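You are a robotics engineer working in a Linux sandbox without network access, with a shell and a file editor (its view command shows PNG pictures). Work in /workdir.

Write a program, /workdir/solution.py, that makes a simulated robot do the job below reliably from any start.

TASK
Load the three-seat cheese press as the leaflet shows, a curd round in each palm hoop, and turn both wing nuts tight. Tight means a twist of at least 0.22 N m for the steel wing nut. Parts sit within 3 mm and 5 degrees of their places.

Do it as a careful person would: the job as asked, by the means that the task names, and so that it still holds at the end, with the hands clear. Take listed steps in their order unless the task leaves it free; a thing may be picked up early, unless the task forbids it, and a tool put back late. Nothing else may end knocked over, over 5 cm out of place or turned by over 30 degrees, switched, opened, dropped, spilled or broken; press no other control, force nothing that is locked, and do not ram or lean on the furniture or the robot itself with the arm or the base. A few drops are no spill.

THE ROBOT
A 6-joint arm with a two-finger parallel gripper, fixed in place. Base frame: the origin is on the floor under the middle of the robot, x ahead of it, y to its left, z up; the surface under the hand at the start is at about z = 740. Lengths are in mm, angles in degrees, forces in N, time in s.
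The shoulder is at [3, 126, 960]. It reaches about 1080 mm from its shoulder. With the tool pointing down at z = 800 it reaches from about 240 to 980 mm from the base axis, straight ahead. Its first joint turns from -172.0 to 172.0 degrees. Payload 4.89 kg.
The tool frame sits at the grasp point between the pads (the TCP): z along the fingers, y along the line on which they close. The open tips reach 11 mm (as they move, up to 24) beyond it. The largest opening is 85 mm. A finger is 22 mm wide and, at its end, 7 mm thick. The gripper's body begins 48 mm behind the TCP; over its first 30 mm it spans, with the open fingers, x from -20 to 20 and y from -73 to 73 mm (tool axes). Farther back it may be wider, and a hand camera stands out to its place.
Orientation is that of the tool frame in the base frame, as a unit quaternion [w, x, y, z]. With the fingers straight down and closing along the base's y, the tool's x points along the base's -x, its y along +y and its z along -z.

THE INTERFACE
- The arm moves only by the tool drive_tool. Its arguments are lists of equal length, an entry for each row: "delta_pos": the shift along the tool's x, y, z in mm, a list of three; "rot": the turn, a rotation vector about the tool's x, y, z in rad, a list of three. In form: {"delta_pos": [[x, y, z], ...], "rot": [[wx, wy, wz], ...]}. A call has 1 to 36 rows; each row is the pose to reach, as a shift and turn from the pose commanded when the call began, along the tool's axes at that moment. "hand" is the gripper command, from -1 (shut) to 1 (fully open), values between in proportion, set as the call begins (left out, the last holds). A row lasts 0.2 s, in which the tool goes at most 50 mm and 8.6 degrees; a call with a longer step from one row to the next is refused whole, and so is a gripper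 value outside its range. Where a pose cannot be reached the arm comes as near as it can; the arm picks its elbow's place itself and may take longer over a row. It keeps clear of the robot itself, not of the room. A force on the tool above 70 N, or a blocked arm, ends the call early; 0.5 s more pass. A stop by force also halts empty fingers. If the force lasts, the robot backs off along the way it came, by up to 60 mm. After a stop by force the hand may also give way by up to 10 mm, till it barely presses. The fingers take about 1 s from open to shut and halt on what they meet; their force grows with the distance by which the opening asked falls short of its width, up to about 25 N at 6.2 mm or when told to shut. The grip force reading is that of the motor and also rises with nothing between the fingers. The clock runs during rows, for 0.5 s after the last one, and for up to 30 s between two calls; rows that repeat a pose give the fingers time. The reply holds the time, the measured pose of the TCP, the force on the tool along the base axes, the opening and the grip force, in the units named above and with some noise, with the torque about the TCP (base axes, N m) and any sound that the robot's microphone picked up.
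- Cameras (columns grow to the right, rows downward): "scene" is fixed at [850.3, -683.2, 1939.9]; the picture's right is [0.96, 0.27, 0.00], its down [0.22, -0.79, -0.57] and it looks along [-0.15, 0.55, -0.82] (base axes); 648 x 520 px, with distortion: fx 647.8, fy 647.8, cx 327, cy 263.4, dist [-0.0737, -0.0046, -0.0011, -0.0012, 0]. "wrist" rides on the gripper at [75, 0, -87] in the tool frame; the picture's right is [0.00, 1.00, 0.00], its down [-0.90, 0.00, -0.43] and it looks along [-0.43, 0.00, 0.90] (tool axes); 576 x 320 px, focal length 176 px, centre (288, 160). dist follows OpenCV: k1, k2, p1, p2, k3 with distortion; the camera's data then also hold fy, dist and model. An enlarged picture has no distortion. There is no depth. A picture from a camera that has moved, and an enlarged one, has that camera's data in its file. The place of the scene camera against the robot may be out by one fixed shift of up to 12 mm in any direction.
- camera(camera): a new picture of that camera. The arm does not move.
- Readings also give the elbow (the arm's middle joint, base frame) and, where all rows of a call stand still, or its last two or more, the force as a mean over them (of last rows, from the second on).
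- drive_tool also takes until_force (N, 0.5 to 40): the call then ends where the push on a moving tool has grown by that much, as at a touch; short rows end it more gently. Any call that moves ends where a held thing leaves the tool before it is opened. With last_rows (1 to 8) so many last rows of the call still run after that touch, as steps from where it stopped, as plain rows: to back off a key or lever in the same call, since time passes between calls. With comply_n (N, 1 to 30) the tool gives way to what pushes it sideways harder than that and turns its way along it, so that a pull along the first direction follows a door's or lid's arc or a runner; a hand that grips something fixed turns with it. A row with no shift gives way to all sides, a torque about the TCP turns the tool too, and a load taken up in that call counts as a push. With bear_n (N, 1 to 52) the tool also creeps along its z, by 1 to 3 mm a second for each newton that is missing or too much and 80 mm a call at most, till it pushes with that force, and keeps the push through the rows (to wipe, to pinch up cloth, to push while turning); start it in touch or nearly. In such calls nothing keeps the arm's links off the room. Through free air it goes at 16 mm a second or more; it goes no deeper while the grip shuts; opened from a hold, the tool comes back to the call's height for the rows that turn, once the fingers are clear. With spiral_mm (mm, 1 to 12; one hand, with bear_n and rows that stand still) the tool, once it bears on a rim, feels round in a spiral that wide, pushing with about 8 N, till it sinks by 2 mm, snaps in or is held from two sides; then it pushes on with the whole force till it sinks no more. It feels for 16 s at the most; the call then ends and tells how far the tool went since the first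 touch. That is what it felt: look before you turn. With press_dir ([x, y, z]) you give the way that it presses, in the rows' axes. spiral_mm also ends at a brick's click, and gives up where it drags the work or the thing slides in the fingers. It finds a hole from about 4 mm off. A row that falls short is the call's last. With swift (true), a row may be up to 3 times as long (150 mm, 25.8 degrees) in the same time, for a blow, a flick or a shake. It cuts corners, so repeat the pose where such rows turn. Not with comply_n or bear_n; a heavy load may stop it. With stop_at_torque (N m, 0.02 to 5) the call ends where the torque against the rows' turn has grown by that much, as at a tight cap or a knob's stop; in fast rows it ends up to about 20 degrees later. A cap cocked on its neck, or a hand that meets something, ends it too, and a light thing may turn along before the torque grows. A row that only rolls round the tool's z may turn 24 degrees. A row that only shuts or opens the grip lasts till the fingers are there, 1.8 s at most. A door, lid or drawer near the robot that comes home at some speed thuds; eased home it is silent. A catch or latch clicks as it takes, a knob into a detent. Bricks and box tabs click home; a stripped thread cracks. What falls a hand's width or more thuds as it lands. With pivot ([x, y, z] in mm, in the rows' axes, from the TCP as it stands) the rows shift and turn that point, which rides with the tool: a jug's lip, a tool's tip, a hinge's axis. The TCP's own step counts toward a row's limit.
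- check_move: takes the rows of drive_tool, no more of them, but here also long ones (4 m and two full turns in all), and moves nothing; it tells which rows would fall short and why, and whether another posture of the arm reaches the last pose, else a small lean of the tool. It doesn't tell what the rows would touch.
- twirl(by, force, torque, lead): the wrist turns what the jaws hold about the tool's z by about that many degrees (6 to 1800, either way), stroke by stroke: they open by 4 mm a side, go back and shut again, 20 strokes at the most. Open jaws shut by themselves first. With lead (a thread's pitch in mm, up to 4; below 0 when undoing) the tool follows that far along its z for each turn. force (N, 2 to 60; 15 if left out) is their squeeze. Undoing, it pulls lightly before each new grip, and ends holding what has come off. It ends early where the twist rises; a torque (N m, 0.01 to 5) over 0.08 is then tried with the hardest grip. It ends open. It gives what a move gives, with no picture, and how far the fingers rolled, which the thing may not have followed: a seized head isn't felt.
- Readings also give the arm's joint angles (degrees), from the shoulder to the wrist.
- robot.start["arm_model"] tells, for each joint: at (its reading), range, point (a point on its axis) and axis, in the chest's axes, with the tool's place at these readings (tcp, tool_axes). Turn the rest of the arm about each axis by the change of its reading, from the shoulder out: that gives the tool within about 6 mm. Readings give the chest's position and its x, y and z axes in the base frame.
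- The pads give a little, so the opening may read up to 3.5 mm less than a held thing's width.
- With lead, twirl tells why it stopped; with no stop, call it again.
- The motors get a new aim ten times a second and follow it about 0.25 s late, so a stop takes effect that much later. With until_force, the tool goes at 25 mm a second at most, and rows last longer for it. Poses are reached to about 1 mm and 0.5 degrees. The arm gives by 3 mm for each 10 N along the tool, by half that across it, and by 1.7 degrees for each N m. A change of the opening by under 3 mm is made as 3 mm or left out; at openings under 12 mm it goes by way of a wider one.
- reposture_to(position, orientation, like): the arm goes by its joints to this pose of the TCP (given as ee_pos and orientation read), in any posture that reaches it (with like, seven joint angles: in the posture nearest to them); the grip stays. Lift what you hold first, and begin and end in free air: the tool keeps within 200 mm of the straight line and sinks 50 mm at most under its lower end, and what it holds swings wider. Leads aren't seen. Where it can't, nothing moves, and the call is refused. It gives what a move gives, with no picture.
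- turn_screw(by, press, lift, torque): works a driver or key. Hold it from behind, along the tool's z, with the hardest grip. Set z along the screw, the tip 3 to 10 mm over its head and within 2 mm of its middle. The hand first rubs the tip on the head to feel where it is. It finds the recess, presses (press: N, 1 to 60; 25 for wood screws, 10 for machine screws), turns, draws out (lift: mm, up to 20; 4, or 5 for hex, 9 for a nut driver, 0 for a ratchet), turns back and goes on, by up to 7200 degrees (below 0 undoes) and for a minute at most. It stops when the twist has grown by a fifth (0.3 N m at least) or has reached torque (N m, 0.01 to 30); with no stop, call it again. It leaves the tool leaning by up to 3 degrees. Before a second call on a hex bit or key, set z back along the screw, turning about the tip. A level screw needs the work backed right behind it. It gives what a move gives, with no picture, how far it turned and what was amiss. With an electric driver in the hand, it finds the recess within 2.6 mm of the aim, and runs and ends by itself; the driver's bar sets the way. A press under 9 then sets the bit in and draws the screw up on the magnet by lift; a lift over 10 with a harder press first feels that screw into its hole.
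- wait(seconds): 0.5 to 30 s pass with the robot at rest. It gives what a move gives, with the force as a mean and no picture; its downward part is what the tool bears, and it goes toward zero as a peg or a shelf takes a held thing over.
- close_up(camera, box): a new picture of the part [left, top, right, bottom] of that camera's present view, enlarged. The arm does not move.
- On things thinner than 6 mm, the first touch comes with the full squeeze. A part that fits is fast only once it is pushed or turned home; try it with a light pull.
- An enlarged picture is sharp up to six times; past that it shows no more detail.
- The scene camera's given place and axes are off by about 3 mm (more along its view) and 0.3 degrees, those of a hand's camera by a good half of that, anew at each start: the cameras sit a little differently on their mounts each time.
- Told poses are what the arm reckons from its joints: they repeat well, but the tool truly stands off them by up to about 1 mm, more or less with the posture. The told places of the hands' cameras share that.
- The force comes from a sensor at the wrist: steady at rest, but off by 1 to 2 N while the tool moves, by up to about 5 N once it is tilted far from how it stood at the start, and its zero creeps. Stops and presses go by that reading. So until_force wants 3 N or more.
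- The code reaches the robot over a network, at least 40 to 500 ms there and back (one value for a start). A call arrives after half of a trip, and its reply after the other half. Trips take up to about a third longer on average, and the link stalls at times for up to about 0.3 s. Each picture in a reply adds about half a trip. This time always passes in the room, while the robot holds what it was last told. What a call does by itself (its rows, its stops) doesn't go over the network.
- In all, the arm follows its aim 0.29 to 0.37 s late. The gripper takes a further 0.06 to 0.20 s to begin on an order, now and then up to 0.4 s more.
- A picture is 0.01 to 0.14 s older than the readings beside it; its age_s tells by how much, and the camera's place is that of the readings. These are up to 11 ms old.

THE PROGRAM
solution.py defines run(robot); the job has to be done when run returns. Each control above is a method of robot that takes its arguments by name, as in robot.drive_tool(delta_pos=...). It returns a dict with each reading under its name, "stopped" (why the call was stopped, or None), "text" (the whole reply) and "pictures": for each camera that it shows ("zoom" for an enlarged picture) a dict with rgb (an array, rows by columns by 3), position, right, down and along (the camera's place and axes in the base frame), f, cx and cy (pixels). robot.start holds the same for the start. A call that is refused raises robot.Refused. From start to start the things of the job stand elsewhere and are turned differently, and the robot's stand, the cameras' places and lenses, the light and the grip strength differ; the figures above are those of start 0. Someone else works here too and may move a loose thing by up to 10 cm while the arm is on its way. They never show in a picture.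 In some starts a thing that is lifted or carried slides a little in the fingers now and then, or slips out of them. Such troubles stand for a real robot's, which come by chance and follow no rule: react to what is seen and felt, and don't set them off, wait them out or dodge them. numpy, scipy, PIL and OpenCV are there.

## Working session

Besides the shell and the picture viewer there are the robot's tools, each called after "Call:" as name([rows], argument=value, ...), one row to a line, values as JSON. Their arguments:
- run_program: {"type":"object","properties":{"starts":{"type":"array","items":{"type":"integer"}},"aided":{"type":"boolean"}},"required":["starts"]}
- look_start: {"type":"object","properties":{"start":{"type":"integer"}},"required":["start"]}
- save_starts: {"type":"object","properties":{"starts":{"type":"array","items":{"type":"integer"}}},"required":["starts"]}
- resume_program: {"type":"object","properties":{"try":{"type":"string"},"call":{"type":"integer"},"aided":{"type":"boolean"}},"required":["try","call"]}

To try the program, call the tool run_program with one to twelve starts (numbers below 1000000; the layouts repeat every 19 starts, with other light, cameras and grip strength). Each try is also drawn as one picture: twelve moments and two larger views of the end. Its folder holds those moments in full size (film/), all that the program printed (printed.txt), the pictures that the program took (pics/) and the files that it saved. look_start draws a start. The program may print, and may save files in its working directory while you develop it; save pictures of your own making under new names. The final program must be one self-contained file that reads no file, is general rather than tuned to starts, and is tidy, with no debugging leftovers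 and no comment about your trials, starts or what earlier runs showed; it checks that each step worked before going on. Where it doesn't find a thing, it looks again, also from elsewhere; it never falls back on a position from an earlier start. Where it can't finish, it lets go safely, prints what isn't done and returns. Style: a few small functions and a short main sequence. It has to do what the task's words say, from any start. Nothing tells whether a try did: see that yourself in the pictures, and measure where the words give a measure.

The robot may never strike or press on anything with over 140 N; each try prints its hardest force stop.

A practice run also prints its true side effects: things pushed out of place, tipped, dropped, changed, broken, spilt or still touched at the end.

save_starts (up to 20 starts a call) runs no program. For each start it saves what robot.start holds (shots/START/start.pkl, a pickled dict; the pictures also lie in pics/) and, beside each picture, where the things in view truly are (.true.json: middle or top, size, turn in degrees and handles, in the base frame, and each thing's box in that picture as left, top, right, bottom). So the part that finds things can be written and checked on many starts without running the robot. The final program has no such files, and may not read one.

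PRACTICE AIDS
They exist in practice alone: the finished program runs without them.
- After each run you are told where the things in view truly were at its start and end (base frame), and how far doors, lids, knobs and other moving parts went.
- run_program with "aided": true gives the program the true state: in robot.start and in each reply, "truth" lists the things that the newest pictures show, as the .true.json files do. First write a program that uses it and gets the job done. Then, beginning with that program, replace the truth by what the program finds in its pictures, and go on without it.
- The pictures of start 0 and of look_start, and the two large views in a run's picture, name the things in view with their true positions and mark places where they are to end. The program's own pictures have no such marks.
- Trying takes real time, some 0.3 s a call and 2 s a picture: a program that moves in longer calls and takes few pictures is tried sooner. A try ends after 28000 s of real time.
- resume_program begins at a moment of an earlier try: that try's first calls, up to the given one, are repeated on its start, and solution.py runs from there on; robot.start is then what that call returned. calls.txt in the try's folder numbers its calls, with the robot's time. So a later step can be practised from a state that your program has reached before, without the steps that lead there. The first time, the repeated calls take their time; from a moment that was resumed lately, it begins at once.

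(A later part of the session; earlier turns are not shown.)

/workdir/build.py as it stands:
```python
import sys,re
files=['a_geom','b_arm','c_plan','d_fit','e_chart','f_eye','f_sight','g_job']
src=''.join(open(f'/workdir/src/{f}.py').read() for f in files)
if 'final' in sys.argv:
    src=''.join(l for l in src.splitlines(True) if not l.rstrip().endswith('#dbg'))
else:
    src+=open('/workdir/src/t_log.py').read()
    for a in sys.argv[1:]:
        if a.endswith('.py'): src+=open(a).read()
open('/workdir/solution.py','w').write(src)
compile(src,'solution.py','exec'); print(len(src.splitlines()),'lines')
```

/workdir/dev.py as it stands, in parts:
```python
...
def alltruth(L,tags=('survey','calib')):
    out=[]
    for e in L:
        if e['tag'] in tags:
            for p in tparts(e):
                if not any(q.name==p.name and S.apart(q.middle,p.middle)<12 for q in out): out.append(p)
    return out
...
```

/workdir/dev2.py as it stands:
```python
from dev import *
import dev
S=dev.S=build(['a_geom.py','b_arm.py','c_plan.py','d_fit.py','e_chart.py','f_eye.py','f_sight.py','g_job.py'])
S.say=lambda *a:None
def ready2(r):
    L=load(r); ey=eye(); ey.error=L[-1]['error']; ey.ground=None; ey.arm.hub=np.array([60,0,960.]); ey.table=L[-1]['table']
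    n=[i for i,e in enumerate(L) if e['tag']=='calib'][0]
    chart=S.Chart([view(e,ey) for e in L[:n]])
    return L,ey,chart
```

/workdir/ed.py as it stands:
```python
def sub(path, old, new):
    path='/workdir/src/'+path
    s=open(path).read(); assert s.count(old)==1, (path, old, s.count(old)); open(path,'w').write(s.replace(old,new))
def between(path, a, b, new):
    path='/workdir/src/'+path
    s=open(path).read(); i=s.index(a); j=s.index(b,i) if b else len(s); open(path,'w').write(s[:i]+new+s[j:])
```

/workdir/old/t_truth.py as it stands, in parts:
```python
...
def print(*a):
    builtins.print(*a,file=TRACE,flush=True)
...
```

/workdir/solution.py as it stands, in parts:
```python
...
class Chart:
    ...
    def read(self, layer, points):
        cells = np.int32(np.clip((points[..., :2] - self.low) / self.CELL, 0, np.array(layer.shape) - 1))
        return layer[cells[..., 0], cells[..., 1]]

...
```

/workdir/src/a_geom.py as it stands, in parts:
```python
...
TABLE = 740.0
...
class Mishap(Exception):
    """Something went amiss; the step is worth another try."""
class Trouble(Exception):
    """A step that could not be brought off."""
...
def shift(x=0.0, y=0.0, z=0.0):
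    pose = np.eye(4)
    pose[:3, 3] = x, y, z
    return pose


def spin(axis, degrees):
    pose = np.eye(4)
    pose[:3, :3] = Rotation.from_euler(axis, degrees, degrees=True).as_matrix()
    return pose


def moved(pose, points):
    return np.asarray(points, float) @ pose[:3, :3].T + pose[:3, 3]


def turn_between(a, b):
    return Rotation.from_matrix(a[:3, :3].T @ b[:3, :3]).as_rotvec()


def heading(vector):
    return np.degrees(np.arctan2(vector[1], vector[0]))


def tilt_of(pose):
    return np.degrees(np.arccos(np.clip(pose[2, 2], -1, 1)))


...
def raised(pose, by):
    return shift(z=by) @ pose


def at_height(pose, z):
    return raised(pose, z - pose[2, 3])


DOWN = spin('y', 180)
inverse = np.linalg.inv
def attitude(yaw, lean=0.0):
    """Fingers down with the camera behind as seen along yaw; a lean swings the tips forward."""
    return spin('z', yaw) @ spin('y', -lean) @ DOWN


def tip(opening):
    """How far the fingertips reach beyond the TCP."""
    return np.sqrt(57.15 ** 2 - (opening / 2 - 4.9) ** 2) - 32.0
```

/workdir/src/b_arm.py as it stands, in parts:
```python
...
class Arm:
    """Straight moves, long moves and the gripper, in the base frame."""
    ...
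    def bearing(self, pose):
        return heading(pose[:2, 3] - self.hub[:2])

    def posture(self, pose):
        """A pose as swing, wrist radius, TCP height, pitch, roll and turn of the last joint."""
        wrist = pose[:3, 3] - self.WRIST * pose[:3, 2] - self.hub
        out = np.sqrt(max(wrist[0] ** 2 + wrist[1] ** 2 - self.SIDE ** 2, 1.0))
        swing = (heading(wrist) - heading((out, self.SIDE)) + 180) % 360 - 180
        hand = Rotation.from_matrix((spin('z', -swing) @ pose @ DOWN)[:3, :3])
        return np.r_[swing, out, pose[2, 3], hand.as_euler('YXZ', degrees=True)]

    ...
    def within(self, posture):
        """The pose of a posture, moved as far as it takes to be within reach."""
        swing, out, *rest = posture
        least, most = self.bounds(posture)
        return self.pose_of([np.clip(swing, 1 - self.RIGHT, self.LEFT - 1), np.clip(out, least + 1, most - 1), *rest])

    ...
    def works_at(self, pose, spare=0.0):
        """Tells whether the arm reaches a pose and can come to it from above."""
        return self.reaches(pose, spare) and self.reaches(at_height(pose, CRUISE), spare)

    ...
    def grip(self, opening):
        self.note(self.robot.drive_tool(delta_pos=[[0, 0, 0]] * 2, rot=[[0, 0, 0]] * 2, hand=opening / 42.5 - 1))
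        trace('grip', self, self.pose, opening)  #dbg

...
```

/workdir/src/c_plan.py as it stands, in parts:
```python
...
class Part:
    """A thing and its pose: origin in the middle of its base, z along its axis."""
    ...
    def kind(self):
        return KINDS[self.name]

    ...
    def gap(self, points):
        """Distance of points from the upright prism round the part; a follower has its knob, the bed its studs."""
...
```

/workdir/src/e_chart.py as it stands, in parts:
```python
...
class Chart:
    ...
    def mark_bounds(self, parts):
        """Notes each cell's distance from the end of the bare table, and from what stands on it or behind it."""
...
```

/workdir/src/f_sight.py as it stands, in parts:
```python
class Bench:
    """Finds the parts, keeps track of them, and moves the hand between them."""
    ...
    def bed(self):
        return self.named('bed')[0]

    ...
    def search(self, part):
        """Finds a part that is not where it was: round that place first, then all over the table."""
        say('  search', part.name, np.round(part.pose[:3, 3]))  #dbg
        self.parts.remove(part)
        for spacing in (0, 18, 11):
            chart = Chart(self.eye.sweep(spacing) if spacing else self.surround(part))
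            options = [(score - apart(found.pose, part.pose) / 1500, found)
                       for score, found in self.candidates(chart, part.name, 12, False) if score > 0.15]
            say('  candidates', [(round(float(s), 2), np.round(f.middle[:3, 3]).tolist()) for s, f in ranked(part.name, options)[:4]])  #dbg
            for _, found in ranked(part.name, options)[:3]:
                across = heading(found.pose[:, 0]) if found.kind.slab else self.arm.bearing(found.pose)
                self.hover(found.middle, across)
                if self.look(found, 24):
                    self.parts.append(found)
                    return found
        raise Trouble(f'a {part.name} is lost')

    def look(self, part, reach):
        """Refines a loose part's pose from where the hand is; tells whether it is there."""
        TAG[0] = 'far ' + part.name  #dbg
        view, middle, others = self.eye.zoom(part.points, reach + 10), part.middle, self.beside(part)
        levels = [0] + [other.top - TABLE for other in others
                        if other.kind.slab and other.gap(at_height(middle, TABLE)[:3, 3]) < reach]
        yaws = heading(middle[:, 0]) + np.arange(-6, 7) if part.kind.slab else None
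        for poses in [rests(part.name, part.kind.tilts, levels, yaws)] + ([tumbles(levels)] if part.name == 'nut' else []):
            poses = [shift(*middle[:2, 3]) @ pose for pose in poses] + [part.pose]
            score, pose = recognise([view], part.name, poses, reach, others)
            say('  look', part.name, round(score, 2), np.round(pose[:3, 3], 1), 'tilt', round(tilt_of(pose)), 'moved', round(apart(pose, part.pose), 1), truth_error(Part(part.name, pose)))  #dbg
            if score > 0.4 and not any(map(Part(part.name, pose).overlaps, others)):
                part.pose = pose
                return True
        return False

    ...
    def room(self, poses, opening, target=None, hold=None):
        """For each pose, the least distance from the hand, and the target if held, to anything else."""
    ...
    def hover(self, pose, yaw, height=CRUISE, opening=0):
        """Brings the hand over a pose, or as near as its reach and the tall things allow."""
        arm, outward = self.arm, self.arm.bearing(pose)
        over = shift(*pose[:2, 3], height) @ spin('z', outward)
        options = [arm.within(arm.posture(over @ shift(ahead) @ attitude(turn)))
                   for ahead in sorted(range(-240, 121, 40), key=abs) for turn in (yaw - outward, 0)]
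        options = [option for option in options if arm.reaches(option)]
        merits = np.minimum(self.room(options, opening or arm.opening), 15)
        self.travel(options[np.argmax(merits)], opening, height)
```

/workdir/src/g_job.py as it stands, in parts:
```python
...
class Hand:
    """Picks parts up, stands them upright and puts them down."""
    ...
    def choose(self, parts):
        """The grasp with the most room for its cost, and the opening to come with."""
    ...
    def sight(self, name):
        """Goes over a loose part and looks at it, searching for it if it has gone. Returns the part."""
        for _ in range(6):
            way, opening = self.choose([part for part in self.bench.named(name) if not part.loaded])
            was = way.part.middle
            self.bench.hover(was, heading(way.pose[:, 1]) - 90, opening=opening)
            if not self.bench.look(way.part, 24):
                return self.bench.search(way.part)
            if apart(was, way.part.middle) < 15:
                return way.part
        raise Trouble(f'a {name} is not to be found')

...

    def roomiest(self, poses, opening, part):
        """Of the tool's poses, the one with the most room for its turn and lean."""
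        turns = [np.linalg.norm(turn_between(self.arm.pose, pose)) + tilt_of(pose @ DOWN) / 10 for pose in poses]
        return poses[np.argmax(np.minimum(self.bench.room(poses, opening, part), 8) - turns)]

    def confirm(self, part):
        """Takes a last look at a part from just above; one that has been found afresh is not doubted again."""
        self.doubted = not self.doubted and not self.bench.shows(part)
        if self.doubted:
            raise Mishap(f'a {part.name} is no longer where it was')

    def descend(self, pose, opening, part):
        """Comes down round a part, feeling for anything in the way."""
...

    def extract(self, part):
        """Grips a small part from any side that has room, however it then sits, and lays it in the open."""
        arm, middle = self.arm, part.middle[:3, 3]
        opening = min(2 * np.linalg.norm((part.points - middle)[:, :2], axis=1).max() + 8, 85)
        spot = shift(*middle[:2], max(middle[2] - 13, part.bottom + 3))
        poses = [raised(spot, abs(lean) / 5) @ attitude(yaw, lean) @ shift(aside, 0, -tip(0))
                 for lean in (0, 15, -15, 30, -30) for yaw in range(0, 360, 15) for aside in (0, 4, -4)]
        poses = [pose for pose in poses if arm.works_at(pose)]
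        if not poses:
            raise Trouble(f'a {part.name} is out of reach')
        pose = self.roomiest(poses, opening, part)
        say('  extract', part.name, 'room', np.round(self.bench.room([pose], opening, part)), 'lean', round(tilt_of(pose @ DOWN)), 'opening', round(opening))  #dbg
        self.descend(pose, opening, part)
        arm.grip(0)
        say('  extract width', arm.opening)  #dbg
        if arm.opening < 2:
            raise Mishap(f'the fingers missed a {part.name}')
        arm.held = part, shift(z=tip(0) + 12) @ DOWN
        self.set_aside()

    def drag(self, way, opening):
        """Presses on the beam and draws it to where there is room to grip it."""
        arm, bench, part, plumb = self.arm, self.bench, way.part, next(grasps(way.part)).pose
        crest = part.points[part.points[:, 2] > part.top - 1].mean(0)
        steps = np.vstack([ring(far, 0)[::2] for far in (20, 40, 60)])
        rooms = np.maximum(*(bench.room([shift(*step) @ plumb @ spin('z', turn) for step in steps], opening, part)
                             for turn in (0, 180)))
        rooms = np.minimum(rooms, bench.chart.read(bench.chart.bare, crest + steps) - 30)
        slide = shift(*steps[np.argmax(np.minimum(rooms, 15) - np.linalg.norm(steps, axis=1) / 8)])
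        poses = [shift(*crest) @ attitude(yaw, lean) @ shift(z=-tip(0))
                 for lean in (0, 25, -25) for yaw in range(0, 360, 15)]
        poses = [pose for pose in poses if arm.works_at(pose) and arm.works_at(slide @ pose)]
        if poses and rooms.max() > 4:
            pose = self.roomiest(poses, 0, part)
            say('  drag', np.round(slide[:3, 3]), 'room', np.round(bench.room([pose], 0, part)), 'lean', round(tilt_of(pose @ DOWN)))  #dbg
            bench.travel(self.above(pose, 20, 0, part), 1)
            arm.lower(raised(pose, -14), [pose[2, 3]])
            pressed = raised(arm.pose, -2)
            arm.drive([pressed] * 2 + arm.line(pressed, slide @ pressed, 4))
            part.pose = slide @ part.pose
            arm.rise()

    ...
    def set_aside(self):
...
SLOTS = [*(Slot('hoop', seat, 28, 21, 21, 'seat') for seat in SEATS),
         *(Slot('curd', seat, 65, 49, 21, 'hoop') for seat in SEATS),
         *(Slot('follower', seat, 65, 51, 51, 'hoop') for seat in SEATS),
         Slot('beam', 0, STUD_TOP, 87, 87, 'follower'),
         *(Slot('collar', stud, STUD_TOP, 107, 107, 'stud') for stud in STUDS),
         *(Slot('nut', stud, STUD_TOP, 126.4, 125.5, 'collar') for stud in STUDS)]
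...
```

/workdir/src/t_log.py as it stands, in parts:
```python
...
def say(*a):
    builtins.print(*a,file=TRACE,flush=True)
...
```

```bash
cd /workdir && cp -r src old/src_v13b && python - <<'E'
from ed import *
sub('src/f_sight.py','''                across = heading(found.pose[:, 0]) if found.kind.slab else self.arm.bearing(found.pose)
                self.hover(found.middle, across)
                if self.look(found, 24):
''','''                if self.visit(found, heading(found.pose[:, 0]) if found.kind.slab else self.arm.bearing(found.pose)):
''')
sub('src/f_sight.py','''    def look(self, part, reach):
''','''    def visit(self, part, yaw, opening=0):
        """Goes over a loose part and looks at it, from its own side if it is by the bed; tells whether it is there."""
        spot = at_height(part.middle, TABLE)[:3, 3]
        if self.bed.gap(spot) < 20 and not part.kind.slab:
            yaw = heading(self.bed.pose[:, 1]) + 180 * (moved(inverse(self.bed.pose), spot)[1] > 0)
        self.hover(part.middle, yaw, opening=opening)
        return self.look(part, 24)

    def look(self, part, reach):
''')
sub('src/f_sight.py','''        options = [arm.within(arm.posture(over @ shift(ahead) @ attitude(turn)))
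                   for ahead in sorted(range(-240, 121, 40), key=abs) for turn in (yaw - outward, 0)]
''','''        turns = [yaw - outward + more for more in (0, 25, -25)] + [0]
        options = [arm.within(arm.posture(over @ shift(ahead) @ attitude(turn)))
                   for ahead in sorted(range(-240, 121, 40), key=abs) for turn in turns]
''')
sub('src/g_job.py','''            self.bench.hover(was, heading(way.pose[:, 1]) - 90, opening=opening)
            if not self.bench.look(way.part, 24):
''','''            if not self.bench.visit(way.part, heading(way.pose[:, 1]) - 90, opening):
''')
between('src/g_job.py','    def roomiest(','    def confirm(','''    def merits(self, poses, opening, part):
        """For each of the tool's poses, its room less its turn and lean."""
        turns = [np.linalg.norm(turn_between(self.arm.pose, pose)) + tilt_of(pose @ DOWN) / 10 for pose in poses]
        return np.minimum(self.bench.room(poses, opening, part), 8) - turns

''')
between('src/g_job.py','    def extract(','    def drag(','''    def extract(self, part):
        """Grips a small part from any side that has room, however it then sits, and lays it in the open."""
        arm, middle, options = self.arm, part.middle[:3, 3], []
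        spot = shift(*middle[:2], max(middle[2] - 13, part.bottom + 3))
        for yaw in range(0, 360, 15):
            opening = min(2 * np.abs((part.points - middle) @ attitude(yaw)[:3, 1]).max() + 10, 85)
            for aside in (0, 4, -4, 8, -8):
                poses = [raised(spot, abs(lean) / 5) @ attitude(yaw, lean) @ shift(aside, 0, -tip(0))
                         for lean in (0, 15, -15, 30, -30)]
                poses = [pose for pose in poses if arm.works_at(pose)]
                options += [(merit - abs(aside) / 2 - opening / 10, pose, opening)
                            for merit, pose in zip(self.merits(poses, opening, part) if poses else (), poses)]
        if not options:
            raise Trouble(f'a {part.name} is out of reach')
        _, pose, opening = max(options, key=lambda option: option[0])
        say('  extract', part.name, 'room', np.round(self.bench.room([pose], opening, part)), 'lean', round(tilt_of(pose @ DOWN)), 'opening', round(opening), 'local', np.round((inverse(self.bench.bed.pose) @ part.middle)[:3, 3]), 'tilt', round(tilt_of(part.pose)))  #dbg
        self.descend(pose, opening, part)
        arm.grip(0)
        say('  extract width', arm.opening)  #dbg
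        if arm.opening < 2:
            raise Mishap(f'the fingers missed a {part.name}')
        arm.held = part, shift(z=tip(0) + 12) @ DOWN
        self.set_aside()

''')
sub('src/g_job.py','pose = self.roomiest(poses, 0, part)','pose = poses[np.argmax(self.merits(poses, 0, part))]')
E
cat ed.py; grep -n 'def between' -A8 ed.py; grep -n 'roomiest' src/*.py; sed -n '/def merits/,/def confirm/p' src/g_job.py; cat stage_nut.py | head -40; cat dev.py
```

```text
def sub(path, old, new):
    path='/workdir/src/'+path
    s=open(path).read(); assert s.count(old)==1, (path, old, s.count(old)); open(path,'w').write(s.replace(old,new))
def between(path, a, b, new):
    path='/workdir/src/'+path
    s=open(path).read(); i=s.index(a); j=s.index(b,i) if b else len(s); open(path,'w').write(s[:i]+new+s[j:])
4:def between(path, a, b, new):
5-    path='/workdir/src/'+path
6-    s=open(path).read(); i=s.index(a); j=s.index(b,i) if b else len(s); open(path,'w').write(s[:i]+new+s[j:])
src/g_job.py:120:    def roomiest(self, poses, opening, part):
src/g_job.py:168:        pose = self.roomiest(poses, opening, part)
src/g_job.py:191:            pose = self.roomiest(poses, 0, part)

def run(robot):
    np.set_printoptions(suppress=True)
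    rng = np.random.default_rng(int(robot.start['pictures']['wrist']['rgb'].sum()))
    bench = Bench(Arm(robot)); press = Press(bench); arm, hand = bench.arm, press.hand
    try:
        bench.survey()
        for k in range(6):
            try:
                for n, nut in enumerate(bench.named('nut')):
                    nut.loaded = n != k % 2
                nut = hand.sight('nut')
                for _ in range(60):
                    base = shift(*nut.middle[:2, 3], TABLE) @ spin('z', rng.uniform(0, 360)) @ shift(rng.uniform(-100, 100), 72 - 6 * (not nut.lying))
                    phantoms = [Part('bed', base, True), Part('beam', raised(base, 87), True)]
                    bench.parts += phantoms
                    way, opening = hand.choose([nut])
                    done = hand.drag(way, opening)
                    for phantom in phantoms:
                        bench.parts.remove(phantom)
                    if done:
                        break
                hand.sight('nut')
                if k == 3:
                    hand.fetch('nut'); hand.set_aside()
            except Mishap as mishap:
                print('mishap', mishap); say('  MISHAP', mishap); hand.recover()
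    except (Trouble, Mishap) as trouble:
        print('Stopped', trouble)
    finally:
        dump()
import numpy as np, cv2, pickle, glob, time, builtins
from ds import load, rgb, pic
from mont import mont
np.set_printoptions(precision=2,suppress=True,linewidth=200)
import sys
def build(files):
    g={'__name__':'sol'}
    import types; m=types.ModuleType('sol'); sys.modules['sol']=m
    exec(compile(''.join(open('src/'+f).read() for f in files),'sol','exec'),m.__dict__); return m
S=build(['a_geom.py','b_arm.py','c_plan.py','d_fit.py','e_chart.py'])
MOUNT = S.shift(75, 0, -87) @ np.array([[0, -.9026, -.4305, 0], [1, 0, 0, 0], [0, -.4305, .9026, 0], [0, 0, 0, 1]])
class O: pass
def eye():
    e=O(); e.arm=O(); e.mount=MOUNT; e.error=np.eye(4); return e
def view(e,ey):
    ey.arm.opening=e['opening']; v=S.View(pic(e),ey); v.rgb=rgb(e); v.entry=e; return v
def tparts(e):
    out=[]
    for t in e['truth'] or []:
        name=[k for k in S.KINDS if k in t['name']]
        if not name: continue
        name=name[0]; h={'bed':130}.get(name,S.KINDS[name].height); tilt=t['tilt']
        pose=S.shift(*t['centre'])@S.spin('z',t['yaw'])@S.spin('x',tilt if name=='nut' and tilt>45 else 0)@S.shift(z=-h/2)
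        if tilt<3 and abs(pose[2,3]-740)<1: pose[2,3]=740
        p=S.Part(name,pose); p.tilt=tilt; out.append(p)
    return out
def draw(v,items,reach=1.2,up=2,marks=True):
    im=cv2.resize(v.rgb[:,:,::-1],None,fx=up,fy=up,interpolation=cv2.INTER_CUBIC)
    m=cv2.resize(v.open,None,fx=up,fy=up,interpolation=cv2.INTER_NEAREST); im[...,0]=np.where(m<.5,np.minimum(im[...,0].astype(int)+60,255),im[...,0])
    for name,pose in items:
        P,N,_=v.outline(name,pose,200,marks)
        for q in (v.project(S.moved(pose,P))+.5)*up-.5: cv2.circle(im,(int(round(q[0]*4)),int(round(q[1]*4))),4,(0,0,255),-1,cv2.LINE_AA,2)
    return im
def calibrated(L):
    ey=eye(); V=[view(e,ey) for e in L if e['tag']=='calib']
    bed=[p for p in tparts(V[0].entry) if p.name=='bed'][0]
    return ey,V,bed,S.calibrate(ey,V,bed.pose)
def vals(T): 
    from scipy.spatial.transform import Rotation
    return np.r_[T[:3,3],Rotation.from_matrix(T[:3,:3]).as_rotvec(degrees=True)]
RUNS=['runs/011_start7']+[f'runs/013_start{n}' for n in range(6)]
SURV=[f'runs/016_start{n}' for n in (6,8,9,10,12,13,17,18,19,24,43,51)]
def alltruth(L,tags=('survey','calib')):
    out=[]
    for e in L:
        if e['tag'] in tags:
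            for p in tparts(e):
                if not any(q.name==p.name and S.apart(q.middle,p.middle)<12 for q in out): out.append(p)
    return out
def ready(r):
    L=load(r); ey,V,bed,pose=calibrated(L); ey.ground=None; ey.arm.hub=np.array([60,0,960.]); ey.table=L[-1].get('table')
    chart=S.Chart([view(e,ey) for e in L if e['tag']=='survey'])
    return L,ey,chart,poseTraceback (most recent call last):
  File "<stdin>", line 2, in <module>
  File "/workdir/ed.py", line 3, in sub
    s=open(path).read(); assert s.count(old)==1, (path, old, s.count(old)); open(path,'w').write(s.replace(old,new))
      ~~~~^^^^^^
FileNotFoundError: [Errno 2] No such file or directory: '/workdir/src/src/f_sight.py'
```

```bash
cd /workdir && python - <<'E'
from ed import *
sub('f_sight.py','''                across = heading(found.pose[:, 0]) if found.kind.slab else self.arm.bearing(found.pose)
                self.hover(found.middle, across)
                if self.look(found, 24):
''','''                if self.visit(found, heading(found.pose[:, 0]) if found.kind.slab else self.arm.bearing(found.pose)):
''')
sub('f_sight.py','''    def look(self, part, reach):
''','''    def visit(self, part, yaw, opening=0):
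        """Goes over a loose part and looks at it, from its own side if it is by the bed; tells whether it is there."""
        spot = at_height(part.middle, TABLE)[:3, 3]
        if self.bed.gap(spot) < 20 and not part.kind.slab:
            yaw = heading(self.bed.pose[:, 1]) + 180 * (moved(inverse(self.bed.pose), spot)[1] > 0)
        self.hover(part.middle, yaw, opening=opening)
        return self.look(part, 24)

    def look(self, part, reach):
''')
sub('f_sight.py','''        options = [arm.within(arm.posture(over @ shift(ahead) @ attitude(turn)))
                   for ahead in sorted(range(-240, 121, 40), key=abs) for turn in (yaw - outward, 0)]
''','''        turns = [yaw - outward + more for more in (0, 25, -25)] + [0]
        options = [arm.within(arm.posture(over @ shift(ahead) @ attitude(turn)))
                   for ahead in sorted(range(-240, 121, 40), key=abs) for turn in turns]
''')
sub('g_job.py','''            self.bench.hover(was, heading(way.pose[:, 1]) - 90, opening=opening)
            if not self.bench.look(way.part, 24):
''','''            if not self.bench.visit(way.part, heading(way.pose[:, 1]) - 90, opening):
''')
between('g_job.py','    def roomiest(','    def confirm(','''    def merits(self, poses, opening, part):
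        """For each of the tool's poses, its room less its turn and lean."""
        turns = [np.linalg.norm(turn_between(self.arm.pose, pose)) + tilt_of(pose @ DOWN) / 10 for pose in poses]
        return np.minimum(self.bench.room(poses, opening, part), 8) - turns

''')
between('g_job.py','    def extract(','    def drag(','''    def extract(self, part):
        """Grips a small part from any side that has room, however it then sits, and lays it in the open."""
        arm, middle, options = self.arm, part.middle[:3, 3], []
        spot = shift(*middle[:2], max(middle[2] - 13, part.bottom + 3))
        for yaw in range(0, 360, 15):
            opening = min(2 * np.abs((part.points - middle) @ attitude(yaw)[:3, 1]).max() + 10, 85)
            for aside in (0, 4, -4, 8, -8):
                poses = [raised(spot, abs(lean) / 5) @ attitude(yaw, lean) @ shift(aside, 0, -tip(0))
                         for lean in (0, 15, -15, 30, -30)]
                poses = [pose for pose in poses if arm.works_at(pose)]
                options += [(merit - abs(aside) / 2 - opening / 10, pose, opening)
                            for merit, pose in zip(self.merits(poses, opening, part) if poses else (), poses)]
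        if not options:
            raise Trouble(f'a {part.name} is out of reach')
        _, pose, opening = max(options, key=lambda option: option[0])
        say('  extract', part.name, 'room', np.round(self.bench.room([pose], opening, part)), 'lean', round(tilt_of(pose @ DOWN)), 'opening', round(opening), 'local', np.round((inverse(self.bench.bed.pose) @ part.middle)[:3, 3]), 'tilt', round(tilt_of(part.pose)))  #dbg
        self.descend(pose, opening, part)
        arm.grip(0)
        say('  extract width', arm.opening)  #dbg
        if arm.opening < 2:
            raise Mishap(f'the fingers missed a {part.name}')
        arm.held = part, shift(z=tip(0) + 12) @ DOWN
        self.set_aside()

''')
sub('g_job.py','pose = self.roomiest(poses, 0, part)','pose = poses[np.argmax(self.merits(poses, 0, part))]')
E
grep -n 'roomiest' src/*.py; cat t52.py | head -30; cat t53.py | head -30
```

```text
exec(open('t50.py').read().split("L,ey,chart=")[0])
from mont import mont
import sys
D=int(sys.argv[1]); S.ASKEW=[(t,r) for t in range(D,180,D) for r in range(-90,90,D)]
ims=[]
def probe(vs,mid,others,label):
    poses=[S.shift(*mid)@p for p in S.rests('nut',S.KINDS['nut'].tilts,yaws=range(0,360,D))]
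    t=time.time(); res=S.ranked('nut',S.match(vs,'nut',poses,10))
    print(label,len(poses),round(time.time()-t,1),'coarse',[(round(float(s),2),round(S.tilt_of(p)),round(float(p[2,0]),1)) for s,p in res[:6]])
    out=[]
    for s,p in res[:6]:
        for play in ((5,5,5,8,8,10),(5,5,5,20,20,20)):
            q=S.fit(vs,'nut',p,play,(4,3,2,1.2)); out.append((S.match(vs,'nut',[q],0,1.2)[0][0],q))
    print('   fitted',[round(float(s),2) for s,_ in out])
    s,q=max(out,key=lambda o:o[0]); print('   best',round(s,2),'odds',S.odds(S.Part('nut',q),others),*desc(S.Part('nut',q)),'bottom',round(S.Part('nut',q).bottom))
    for v in vs:
        im=np.clip(np.exp(np.dstack([v.image[...,1]+v.image[...,2],v.image[...,2],v.image[...,0]+v.image[...,2]]))-10,0,255).astype(np.uint8)
        c=v.project(S.Part('nut',q).middle[None,:3,3])[0]; k=6/v.scale(q)
        M=np.array([[k,0,160-k*c[0]],[0,k,160-k*c[1]]]); im=cv2.warpAffine(im,M,(320,320),flags=cv2.INTER_CUBIC)
        for x,y in v.project(S.moved(q,v.outline('nut',q,100)[0])): cv2.circle(im,(int(k*(x-c[0])+160),int(k*(y-c[1])+160)),1,(0,0,255),-1)
        ims.append(im)
L,ey,chart=ready2('runs/041_start218'); P=[p for p in alltruth(L[:10]) if p.name!='nut']
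probe([view(L[11],ey)],(582,483),P,'218 look'); vs=[view(e,ey) for e in L[12:14]]; probe(vs,(582,483),P,'218 search')
print([np.round(s[:2]).tolist() for s,_ in S.Chart(vs).peaks('nut',P)][:8])
fs=sorted(glob.glob('runs/046_start321/pics/*_zoom.png'))
def V(k,op):
    p=json.load(open(fs[k][:-3]+'json')); p['rgb']=cv2.imread(fs[k])[:,:,::-1].copy(); ey.arm.opening=op; return S.View(p,ey)
ey.error=np.eye(4); ey.ground=None; ey.table=np.float32([[[200,-900]],[[1000,-900]],[[1000,500]],[[200,500]]]); S.Chart([V(k,85) for k in range(5)])
bed=S.shift(503,-201,740)@S.spin('z',-95); P=[S.Part('bed',bed),S.Part('beam',S.raised(bed,87))]+[S.Part('hoop',bed@S.shift(x,0,21)) for x in S.SEATS]
probe([V(113,60)],(581,-103),P,'321 look'); vs=[V(114,85),V(115,85)]; probe(vs,(581,-103),P,'321 search')
from dev2 import *
from scipy.spatial import ConvexHull, Delaunay
for name in ('nut','follower','collar'):
    sol=S.SOLIDS[name]; P=np.vstack(sol)
    g=np.random.default_rng(0).uniform(P.min(0),P.max(0),(200000,3)); ins=np.any([Delaunay(s).find_simplex(g)>=0 for s in sol],0)
    if name!='follower': ins&=np.hypot(g[:,0],g[:,1])>(4 if name=='nut' else 5.9)
    com=g[ins].mean(0); com[:2]=0
    H=ConvexHull(P); out=set()
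    for eq,s in zip(H.equations,H.simplices):
        n=eq[:3]; d=-(com@n+eq[3]); q=com+d*n
        w=np.linalg.lstsq(np.vstack([P[s].T,np.ones(3)]),np.r_[q,1],rcond=None)[0]
        if w.min()>-0.03:
            up=-n; out.add((round(np.degrees(np.arccos(up[2]))),round(np.degrees(np.arctan2(abs(up[0]),abs(up[1])))) if name=='nut' else 0,round(float(d+(S.KINDS[name].height/2-com[2])*up[2]),1)))
    print(name,np.round(com,1),sorted(out))
```

```bash
cd /workdir && cat > t54.py <<'E'
from dev2 import *
L,ey,chart=ready2('runs/047_start324')
P=alltruth(L[:10]); bed=[p for p in P if p.name=='bed'][0]
arm=S.Arm.__new__(S.Arm); arm.hub=np.array([0,0,960.]); arm.held=None; arm.opening=20; ey.arm=arm
chart.mark_bounds(P)
b=S.Bench.__new__(S.Bench); b.arm=arm; b.eye=ey; b.chart=chart
B=bed.pose
base=[bed]+[S.Part(s.name,B@S.shift(s.along,0,s.rest),True) for s in S.SLOTS[:-2]]
h=S.Hand(b)
class Stop(Exception): pass
def descend(pose,opening,part):
    l=S.inverse(part.middle)@pose
    print('room',np.round(b.room([pose],opening,part)),'lean',round(S.tilt_of(pose@S.DOWN)),'opening',round(opening),'closing vs wings',round(S.heading(l[:,1]))%180,'tip offset',np.round(S.moved(S.inverse(pose),part.middle[:3,3]),0)); raise Stop
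h.descend=descend
for x,y in ((128,26),(128,32),(128,40),(110,38),(140,28),(60,42)):
  for yaw in (0,45,90,135):
    nut=S.Part('nut',B@S.shift(x,y,28)@S.spin('z',yaw)); b.parts=base+[nut]
    if min(p.gap(nut.points).min() for p in base if p.name=='hoop')<0: continue
    arm.pose=S.at_height(S.shift(*nut.pose[:3,3]),S.CRUISE)@S.attitude(S.heading(B[:,1])+180)
    way,op=h.choose([nut]); r=b.room([way.pose],op,nut)[0]
    print(x,y,yaw,'plain room',round(r),'slant',round(way.slant),end=' | '); t=time.time()
    try: h.extract(nut)
    except Stop: pass
print(time.time()-t)
E
python t54.py
```

```text
128 26 0 plain room -6 slant 32 | room [4.] lean 15 opening 56 closing vs wings 169 tip offset [-10.  -0.  19.]
128 26 45 plain room -1 slant 10 | room [3.] lean 15 opening 39 closing vs wings 124 tip offset [-10.  -0.  19.]
128 26 90 plain room 8 slant 10 | room [2.] lean 30 opening 30 closing vs wings 94 tip offset [-6.  0. 22.]
128 26 135 plain room -1 slant 32 | room [4.] lean 15 opening 50 closing vs wings 34 tip offset [-10.  -0.  19.]
128 32 0 plain room 0 slant 45 | room [6.] lean 15 opening 56 closing vs wings 169 tip offset [-6. -0. 19.]
128 32 45 plain room 4 slant 20 | room [2.] lean 15 opening 39 closing vs wings 124 tip offset [-2. -0. 19.]
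128 32 90 plain room 12 slant 10 | room [4.] lean 30 opening 30 closing vs wings 94 tip offset [-2.  0. 22.]
128 32 135 plain room 4 slant 32 | room [6.] lean 15 opening 50 closing vs wings 34 tip offset [-6. -0. 19.]
128 40 0 plain room 1 slant 45 | room [8.] lean 15 opening 56 closing vs wings 169 tip offset [-2.  0. 19.]
128 40 45 plain room 9 slant 20 | room [5.] lean 15 opening 39 closing vs wings 124 tip offset [-2.  0. 19.]
128 40 90 plain room 7 slant 0 | room [4.] lean 15 opening 30 closing vs wings 94 tip offset [-2.  0. 19.]
128 40 135 plain room 8 slant 20 | room [7.] lean 15 opening 50 closing vs wings 34 tip offset [-2.  0. 19.]
110 38 0 plain room -4 slant 0 | room [7.] lean 15 opening 56 closing vs wings 169 tip offset [-6. -0. 19.]
110 38 90 plain room 9 slant 10 | room [3.] lean 15 opening 30 closing vs wings 79 tip offset [-2.  0. 19.]
110 38 135 plain room 3 slant 10 | room [4.] lean 15 opening 50 closing vs wings 34 tip offset [-2.  0. 19.]
140 28 0 plain room -4 slant 20 | room [7.] lean 30 opening 56 closing vs wings 169 tip offset [-2.  0. 22.]
140 28 45 plain room 2 slant 10 | room [5.] lean 15 opening 39 closing vs wings 124 tip offset [-2.  0. 19.]
140 28 90 plain room 11 slant 10 | room [3.] lean 15 opening 30 closing vs wings 79 tip offset [-2.  0. 19.]
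140 28 135 plain room 1 slant 32 | room [6.] lean 15 opening 50 closing vs wings 34 tip offset [-2.  0. 19.]
60 42 0 plain room 0 slant 10 | room [6.] lean 15 opening 56 closing vs wings 4 tip offset [-2.  0. 19.]
60 42 45 plain room 3 slant 10 | room [5.] lean 0 opening 47 closing vs wings 139 tip offset [-4.  0. 15.]
0.656257152557373
```

```bash
cd /workdir && sed -e "s/^MOST = .*/MOST = {'hoop': 0, 'curd': 0, 'follower': 0, 'beam': 0, 'collar': 1, 'nut': 4}/" storm2.py > storm3.py && python build.py storm3.py && python -c "import ast;ast.parse(open('solution.py').read())"
```

```text
1694 lines
```

Call:
run_program(starts=[324,325,326,327], aided=true)

```text
start 324: the program ran to its end; ended at 1336 s after 451 calls; force stops 1, the hardest at 70 N; side effects: none; picture: runs/048_start324/film.png
truly, at the start (base frame, mm): three-seat press bed middle [568.0, 294.0, 805.0], turned -49.0 degrees; plaited palm hoop middle [688.0, 51.0, 762.0], turned -93.0 degrees; fresh curd round middle [428.0, 668.0, 755.0], turned -20.0 degrees; beech follower middle [909.0, -88.0, 758.0], turned 126.0 degrees; plaited palm hoop middle [956.0, 100.0, 762.0], turned 16.0 degrees; fresh curd round middle [243.0, 544.0, 761.0], turned -54.0 degrees; beech follower middle [785.0, 267.0, 758.0], turned 53.0 degrees; plaited palm hoop middle [615.0, -23.0, 762.0], turned 13.0 degrees; fresh curd round middle [525.0, 606.0, 755.0], turned -17.0 degrees; beech follower middle [870.0, 220.0, 758.0], turned -159.0 degrees; dark press beam middle [651.0, 430.0, 750.0], turned 127.0 degrees; brass collar middle [407.0, 591.0, 746.0], turned 177.0 degrees; brass collar middle [167.0, 409.0, 746.0], turned -120.0 degrees; steel wing nut middle [306.0, 665.0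, 747.0], turned 103.0 degrees; steel wing nut middle [391.0, 300.0, 747.0], turned 18.0 degrees
truly, at the end (base frame, mm): three-seat press bed middle [566.0, 293.0, 805.0], turned -50.0 degrees; plaited palm hoop middle [618.0, 232.0, 783.0], turned -143.0 degrees; beech follower middle [515.0, 354.0, 809.0], turned -89.0 degrees; plaited palm hoop middle [515.0, 355.0, 783.0], turned -32.0 degrees; beech follower middle [618.0, 233.0, 809.0], turned 4.0 degrees; plaited palm hoop middle [567.0, 293.0, 783.0], turned -22.0 degrees; beech follower middle [567.0, 293.0, 809.0], turned 152.0 degrees; dark press beam middle [566.0, 294.0, 837.0], turned 130.0 degrees; brass collar middle [650.0, 194.0, 853.0], turned 89.0 degrees; brass collar middle [482.0, 393.0, 853.0], turned -50.0 degrees; steel wing nut middle [656.0, 299.0, 747.0], turned -70.0 degrees; steel wing nut middle [566.0, 174.0, 747.0], turned 171.0 degrees; press leaflet middle [882.0, 453.0, 873.0], turned -39.0 degrees; white draining board middle [351.0, 480.0, 745.0], turned -48.0 degrees
Trying again: a curd is no longer where it was
Trying again: a nut is no longer where it was
Trying again: a nut is no longer where it was
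Trying again: a nut is no longer where it was
Trying again: stopped in row 2: the force on the tool passed its limit at 70 N (the readings are from after the stop); the commanded pose is now the measured one
Trying again: a nut is no longer where it was
Trying again: a part has slipped
Stopped a nut is not in its place Slot(name='nut', along=-130.0, rim=129.3, release=126.4, rest=125.5, under='collar') drops 5

start 325: the program ran to its end; ended at 1555 s after 514 calls; force stops 0; side effects: none; picture: runs/048_start325/film.png
truly, at the start (base frame, mm): three-seat press bed middle [570.0, 205.0, 805.0], turned -44.0 degrees; plaited palm hoop middle [780.0, 47.0, 762.0], turned -110.0 degrees; fresh curd round middle [211.0, 379.0, 755.0], turned -24.0 degrees; beech follower middle [451.0, 94.0, 758.0], turned 82.0 degrees; plaited palm hoop middle [965.0, -118.0, 762.0], turned 112.0 degrees; fresh curd round middle [362.0, 386.0, 765.0], turned 7.0 degrees; beech follower middle [591.0, 19.0, 758.0], turned -71.0 degrees; plaited palm hoop middle [919.0, -15.0, 762.0], turned 83.0 degrees; fresh curd round middle [647.0, 396.0, 755.0], turned 88.0 degrees; beech follower middle [670.0, -84.0, 758.0], turned -108.0 degrees; dark press beam middle [795.0, 211.0, 750.0], turned 143.0 degrees; brass collar middle [501.0, 421.0, 746.0], turned -48.0 degrees; brass collar middle [438.0, 518.0, 746.0], turned 89.0 degrees; steel wing nut middle [574.0, 345.0, 747.0], turned 94.0 degrees; steel wing nut middle [379.0, 615.0, 747.0], turned 82.0 degrees
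truly, at the end (base frame, mm): three-seat press bed middle [566.0, 204.0, 805.0], turned -44.0 degrees; plaited palm hoop middle [625.0, 149.0, 783.0], turned -151.0 degrees; beech follower middle [625.0, 149.0, 809.0], turned 55.0 degrees; plaited palm hoop middle [509.0, 259.0, 783.0], turned 97.0 degrees; beech follower middle [567.0, 202.0, 809.0], turned -100.0 degrees; plaited palm hoop middle [566.0, 203.0, 783.0], turned 54.0 degrees; beech follower middle [509.0, 258.0, 809.0], turned -122.0 degrees; dark press beam middle [567.0, 204.0, 837.0], turned 136.0 degrees; brass collar middle [661.0, 114.0, 853.0], turned -41.0 degrees; brass collar middle [472.0, 294.0, 853.0], turned 89.0 degrees; steel wing nut middle [779.0, 110.0, 753.0], turned 147.0 degrees; steel wing nut middle [643.0, 274.0, 747.0], turned -56.0 degrees; press leaflet middle [807.0, 476.0, 873.0], turned -47.0 degrees; wooden salt chest middle [1181.0, 106.0, 794.0], turned -49.0 degrees
Trying again: a collar is no longer where it was
Trying again: a nut is no longer where it was
Trying again: the fingers missed a nut
Trying again: a part has slipped
Trying again: a part has slipped
Trying again: a nut is no longer where it was
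Trying again: a nut is no longer where it was
Stopped a nut is not in its place Slot(name='nut', along=-130.0, rim=129.3, release=126.4, rest=125.5, under='collar') drops 6

start 326: the program ran to its end; ended at 1095 s after 416 calls; force stops 0; side effects: none; picture: runs/048_start326/film.png
truly, at the start (base frame, mm): three-seat press bed middle [597.0, 182.0, 805.0], turned -45.0 degrees; plaited palm hoop middle [511.0, 47.0, 762.0], turned -97.0 degrees; fresh curd round middle [481.0, 422.0, 755.0], turned 82.0 degrees; beech follower middle [844.0, 54.0, 758.0], turned -160.0 degrees; plaited palm hoop middle [925.0, -6.0, 762.0], turned 131.0 degrees; fresh curd round middle [359.0, 234.0, 755.0], turned -174.0 degrees; beech follower middle [806.0, -123.0, 758.0], turned 30.0 degrees; plaited palm hoop middle [1013.0, -111.0, 762.0], turned 149.0 degrees; fresh curd round middle [391.0, 333.0, 765.0], turned 165.0 degrees; beech follower middle [618.0, -23.0, 758.0], turned -161.0 degrees; dark press beam middle [697.0, 242.0, 750.0], turned -41.0 degrees; brass collar middle [404.0, 185.0, 746.0], turned 49.0 degrees; brass collar middle [748.0, 280.0, 746.0], turned 153.0 degrees; steel wing nut middle [400.0, 511.0, 747.0], turned 102.0 degrees; steel wing nut middle [211.0, 367.0, 747.0], turned 3.0 degrees
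truly, at the end (base frame, mm): three-seat press bed middle [596.0, 182.0, 805.0], turned -45.0 degrees; plaited palm hoop middle [653.0, 126.0, 783.0], turned -142.0 degrees; beech follower middle [596.0, 182.0, 809.0], turned 170.0 degrees; plaited palm hoop middle [596.0, 183.0, 783.0], turned 101.0 degrees; beech follower middle [539.0, 239.0, 809.0], turned 15.0 degrees; plaited palm hoop middle [539.0, 240.0, 783.0], turned 131.0 degrees; beech follower middle [653.0, 125.0, 809.0], turned 166.0 degrees; dark press beam middle [597.0, 182.0, 837.0], turned -45.0 degrees; brass collar middle [505.0, 274.0, 853.0], turned 3.0 degrees; brass collar middle [688.0, 90.0, 853.0], turned 92.0 degrees; steel wing nut middle [688.0, 90.0, 877.0], turned -174.0 degrees; steel wing nut middle [504.0, 275.0, 878.0], turned -153.0 degrees; white draining board middle [394.0, 373.0, 745.0], turned -40.0 degrees; press leaflet middle [907.0, 330.0, 873.0], turned -40.0 degrees
Trying again: a part has slipped
Trying again: a part has slipped
Trying again: a part has slipped
loaded; drops 3

start 327: the program ran to its end; ended at 1714 s after 597 calls; force stops 0; side effects: none; picture: runs/048_start327/film.png
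truly, at the start (base frame, mm): three-seat press bed middle [502.0, 292.0, 805.0], turned -46.0 degrees; plaited palm hoop middle [830.0, 208.0, 762.0], turned -114.0 degrees; fresh curd round middle [340.0, 438.0, 761.0], turned -2.0 degrees; beech follower middle [681.0, -55.0, 758.0], turned 120.0 degrees; plaited palm hoop middle [959.0, 121.0, 762.0], turned -18.0 degrees; fresh curd round middle [141.0, 614.0, 755.0], turned 162.0 degrees; beech follower middle [675.0, 157.0, 758.0], turned -28.0 degrees; plaited palm hoop middle [480.0, 69.0, 762.0], turned 105.0 degrees; fresh curd round middle [384.0, 237.0, 755.0], turned 162.0 degrees; beech follower middle [621.0, 66.0, 758.0], turned 166.0 degrees; dark press beam middle [578.0, 397.0, 750.0], turned -50.0 degrees; brass collar middle [277.0, 613.0, 746.0], turned 158.0 degrees; brass collar middle [252.0, 670.0, 746.0], turned 158.0 degrees; steel wing nut middle [365.0, 534.0, 747.0], turned -47.0 degrees; steel wing nut middle [343.0, 669.0, 747.0], turned 172.0 degrees; press leaflet middle [736.0, 549.0, 873.0], turned -40.0 degrees
truly, at the end (base frame, mm): three-seat press bed middle [502.0, 291.0, 805.0], turned -46.0 degrees; plaited palm hoop middle [502.0, 291.0, 783.0], turned -160.0 degrees; beech follower middle [446.0, 349.0, 809.0], turned 90.0 degrees; plaited palm hoop middle [447.0, 349.0, 783.0], turned -64.0 degrees; beech follower middle [559.0, 234.0, 809.0], turned -67.0 degrees; plaited palm hoop middle [558.0, 234.0, 783.0], turned 58.0 degrees; beech follower middle [503.0, 292.0, 809.0], turned 136.0 degrees; dark press beam middle [503.0, 292.0, 837.0], turned -46.0 degrees; brass collar middle [594.0, 198.0, 853.0], turned -107.0 degrees; brass collar middle [412.0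, 385.0, 853.0], turned 33.0 degrees; steel wing nut middle [593.0, 198.0, 878.0], turned -163.0 degrees; steel wing nut middle [413.0, 461.0, 753.0], turned 73.0 degrees; white draining board middle [264.0, 447.0, 745.0], turned -50.0 degrees; press leaflet middle [736.0, 549.0, 873.0], turned -40.0 degrees; aluminium milk churn middle [389.0, 898.0, 893.0], turned -25.0 degrees
Trying again: a beam does not go into its place
Trying again: a part has slipped
Trying again: a part has slipped
Trying again: a part has slipped
Trying again: a part has slipped
Stopped a nut is lost Slot(name='nut', along=130.0, rim=129.3, release=126.4, rest=125.5, under='collar') drops 5
```

```bash
cd /workdir && f(){ grep -v '^    \|travel cost' runs/048_start$1/trace.txt | awk '/DROPPED nut/{p=1} p' | cut -c1-150; }; f 324 | head -95
```

```text
  DROPPED nut [-132.   58.  141.]
  MISHAP dropped for practice
  grasp nut [610. 158. 921.] merit 9.0 room 28 slant 0 roll -28 opening 20.5
  look nut 0.05 [618.1 194.4 788.5] tilt 98 moved 37.7 ERR [  6.  138.7  39.8] ttilt 103 dyaw 51
  look nut 0.05 [620.4 184.  793.2] tilt 151 moved 28.5 ERR [ -1.3 138.1  35.3] ttilt 103 dyaw -4
  search nut [610. 158. 881.]
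  candidates [(0.51, [616.0, 44.0, 747.0]), (0.14, [395.0, 390.0, 757.0]), (0.12, [412.0, 370.0, 758.0]), (0.11, [668.0, 512.0, 756.0])]
  look nut 0.68 [621.7  54.2 750.2] tilt 103 moved 1.2 ERR [-0.  -0.6  0.4] ttilt 103 dyaw -3
  grasp nut [609.  30. 765.] merit -4.3 room 19 slant 58 roll 94 opening 62
  shows nut 0.5
  skim touched -1.9
  aside [623.  27. 742.] tilt 13 merit 0
  grasp nut [619.  20. 782.] merit 9.3 room 54 slant 0 roll -13 opening 20.5
  look nut 0.71 [621.8  27.2 740. ] tilt 0 moved 1.3 ERR [-1.2  1.2 -0.5] ttilt 0 dyaw 0
  grasp nut [622.  27. 780.] merit 9.7 room 60 slant 0 roll -27 opening 20.5
  shows nut 0.68
  shows collar 0.7
  DROPPED nut [-124.   10.  141.]
  MISHAP dropped for practice
  bed 0.8 [-0.1 -0.2] 0.05 ERR [-0.7  1.3  0. ] ttilt 0 dyaw 0
  seated nut 0.05 [-1.5 -1. ] 173.2 free [-1.3 -1.   0.8] 2.6 ERR [126.3 -37.6 125. ] ttilt 0 dyaw 0
  grasp nut [644. 189. 921.] merit 9.0 room 24 slant 0 roll -28 opening 20.5
  look nut 0.06 [627.1 199.7 867.8] tilt 94 moved 15.2 ERR [ 96.6 -23.  113.8] ttilt 0 dyaw 78
  look nut 0.09 [615.4 181.9 866.8] tilt 108 moved 28.7 ERR [ 90.8 -40.2 110. ] ttilt 0 dyaw 48
  search nut [641. 194. 881.]
  candidates [(0.43, [525.0, 234.0, 752.0]), (0.15, [668.0, 512.0, 756.0]), (0.11, [397.0, 391.0, 757.0]), (0.1, [432.0, 421.0, 757.0])]
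  look nut 0.7 [524.5 233.9 740. ] tilt 0 moved 0.4 ERR [-0.5 -0.1 -0.5] ttilt 0 dyaw 0
  grasp nut [533. 217. 782.] merit -19.8 room -3 slant 32 roll -49 opening 12.5
  extract nut room [8.] lean 30 opening 56 local [-18.  73.  13.] tilt 0
  shows nut 0.37
  MISHAP a nut is no longer where it was
  grasp nut [319. 668. 765.] merit -5.3 room 28 slant 58 roll -27 opening 62
  look nut 0.63 [293.7 661.7 750.2] tilt 103 moved 0.8 ERR [-0.5 -0.4  0.4] ttilt 103 dyaw 0
  grasp nut [320. 668. 765.] merit -3.6 room 32 slant 58 roll -27 opening 62
  skim touched -1.6
  aside [321. 661. 742.] tilt 13 merit 0
  grasp nut [330. 662. 781.] merit 9.1 room 54 slant 0 roll 37 opening 20.5
  look nut 0.71 [320.6 662.  740. ] tilt 0 moved 0.6 ERR [-0.4 -0.  -0.5] ttilt 0 dyaw 0
  grasp nut [321. 662. 780.] merit 9.7 room 63 slant 0 roll 32 opening 20.5
  shows nut 0.73
  shows collar 0.66
  DROPPED nut [-126.  -68.  141.]
  MISHAP dropped for practice
  grasp nut [704. 242. 921.] merit 8.9 room 38 slant 0 roll -33 opening 20.5
  look nut 0.1 [677.7 264.9 740. ] tilt 0 moved 30.7 ERR [ 18.7 -29.1   5.5] ttilt 103 dyaw -20
  look nut 0.12 [676.7 270.2 765.1] tilt 134 moved 35.0 ERR [ 20.1 -32.4   9.3] ttilt 103 dyaw -6
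  search nut [701. 245. 881.]
  candidates [(0.48, [658.0, 295.0, 747.0]), (0.23, [887.0, 328.0, 756.0]), (0.22, [926.0, 309.0, 747.0]), (0.16, [534.0, 237.0, 780.0])]
  look nut 0.51 [667.7 302.7 750.2] tilt 103 moved 1.0 ERR [-0.6  0.8  0.4] ttilt 103 dyaw -1
  grasp nut [651. 291. 765.] merit -43.9 room -5 slant 93 roll 27 opening 54
  extract nut room [9.] lean 15 opening 57 local [-60. -68.   7.] tilt 103
  shows nut 0.17
  MISHAP a nut is no longer where it was
  grasp nut [533. 217. 782.] merit -20.2 room -3 slant 32 roll -49 opening 12.5
  look nut 0.71 [524.7 234.  740. ] tilt 0 moved 0.2 ERR [-0.3  0.  -0.5] ttilt 0 dyaw 0
  grasp nut [534. 217. 782.] merit -20.8 room -3 slant 32 roll -49 opening 12.5
  extract nut room [8.] lean 30 opening 56 local [-18.  72.  13.] tilt 0
  extract width 45.5
  aside [499. 179. 740.] tilt 0 merit 0
  grasp nut [500. 178. 781.] merit 9.8 room 42 slant 0 roll 24 opening 20.5
  look nut 0.67 [490.  174.5 740. ] tilt 0 moved 10.4 ERR [-0.   0.5 -0.5] ttilt 0 dyaw 0
  grasp nut [490. 175. 780.] merit 8.9 room 48 slant 0 roll -75 opening 20.5
  shows nut 0.7
  shows collar 0.67
  DROPPED nut [-130.    4.  141.]
  MISHAP dropped for practice
  bed 0.78 [-0.2 -0.1] 0.03 ERR [-0.5  1.2  0. ] ttilt 0 dyaw 0
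  seated nut 0.06 [-1.2 -0.8] 8.0 free [-1.1 -0.1  0.1] 2.7 ERR [ 82.7  20.5 131. ] ttilt 103 dyaw -32
  grasp nut [650. 195. 921.] merit 8.9 room 27 slant 0 roll -32 opening 20.5
  look nut 0.09 [638.8 230.7 866. ] tilt 90 moved 37.9 ERR [-15.3 -74.8 119. ] ttilt 103 dyaw 72
  look nut 0.07 [644.5 229.8 862. ] tilt 90 moved 35.7 ERR [-10.2 -75.9 115. ] ttilt 103 dyaw 69
  search nut [650. 195. 881.]
  candidates [(0.57, [568.0, 177.0, 747.0]), (0.18, [575.0, 173.0, 786.0]), (0.13, [436.0, 426.0, 757.0]), (0.12, [640.0, 297.0, 787.0])]
  look nut 0.56 [566.8 164.5 749. ] tilt 103 moved 0.4 ERR [-0.6  0.6 -0.8] ttilt 103 dyaw 0
  grasp nut [568. 189. 765.] merit -76.1 room -15 slant 71 roll 60 opening 54
  extract nut room [11.] lean 15 opening 57 local [-90.  77.   6.] tilt 103
  shows nut 0.32
  MISHAP a nut is no longer where it was
  grasp nut [651. 291. 765.] merit -44.0 room -5 slant 93 roll 27 opening 54
  look nut 0.54 [667.8 302.1 750.2] tilt 103 moved 0.6 ERR [-0.6  0.3  0.4] ttilt 103 dyaw -2
  grasp nut [651. 291. 765.] merit -47.2 room -6 slant 93 roll 26 opening 54
  extract nut room [9.] lean 15 opening 57 local [-60. -68.   7.] tilt 103
  extract width 18.5
  aside [724. 300. 740.] tilt 0 merit 0
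  MISHAP stopped in row 2: the force on the tool passed its limit at 70 N (the readings are from after the stop); the commanded pose is now the measur
  aside [725. 300. 740.] tilt 0 merit 0
  aside [733. 300. 740.] tilt 0 merit 0
  grasp nut [733. 300. 776.] merit 9.1 room 13 slant 0 roll 16 opening 20.5
  look nut 0.05 [709.6 289.3 750.2] tilt 103 moved 25.5 ERR [63.7 -7.6  0.4] ttilt 103 dyaw -30
  look nut 0.05 [727.1 272.2 755. ] tilt 90 moved 28.5 ERR [ 60.7 -15.5   8. ] ttilt 103 dyaw -79
  search nut [733. 300. 736.]
  candidates [(0.57, [657.0, 297.0, 747.0]), (0.18, [887.0, 328.0, 756.0]), (0.09, [575.0, 189.0, 785.0]), (0.08, [736.0, 447.0, 752.0])]
  look nut 0.55 [667.5 302.9 750.2] tilt 103 moved 0.9 ERR [-1.  -0.2  0.4] ttilt 103 dyaw -1
  grasp nut [649. 294. 765.] merit -67.2 room -11 slant 93 roll 16 opening 54
  extract nut room [10.] lean 15 opening 59 local [-58. -68.   7.] tilt 103
```

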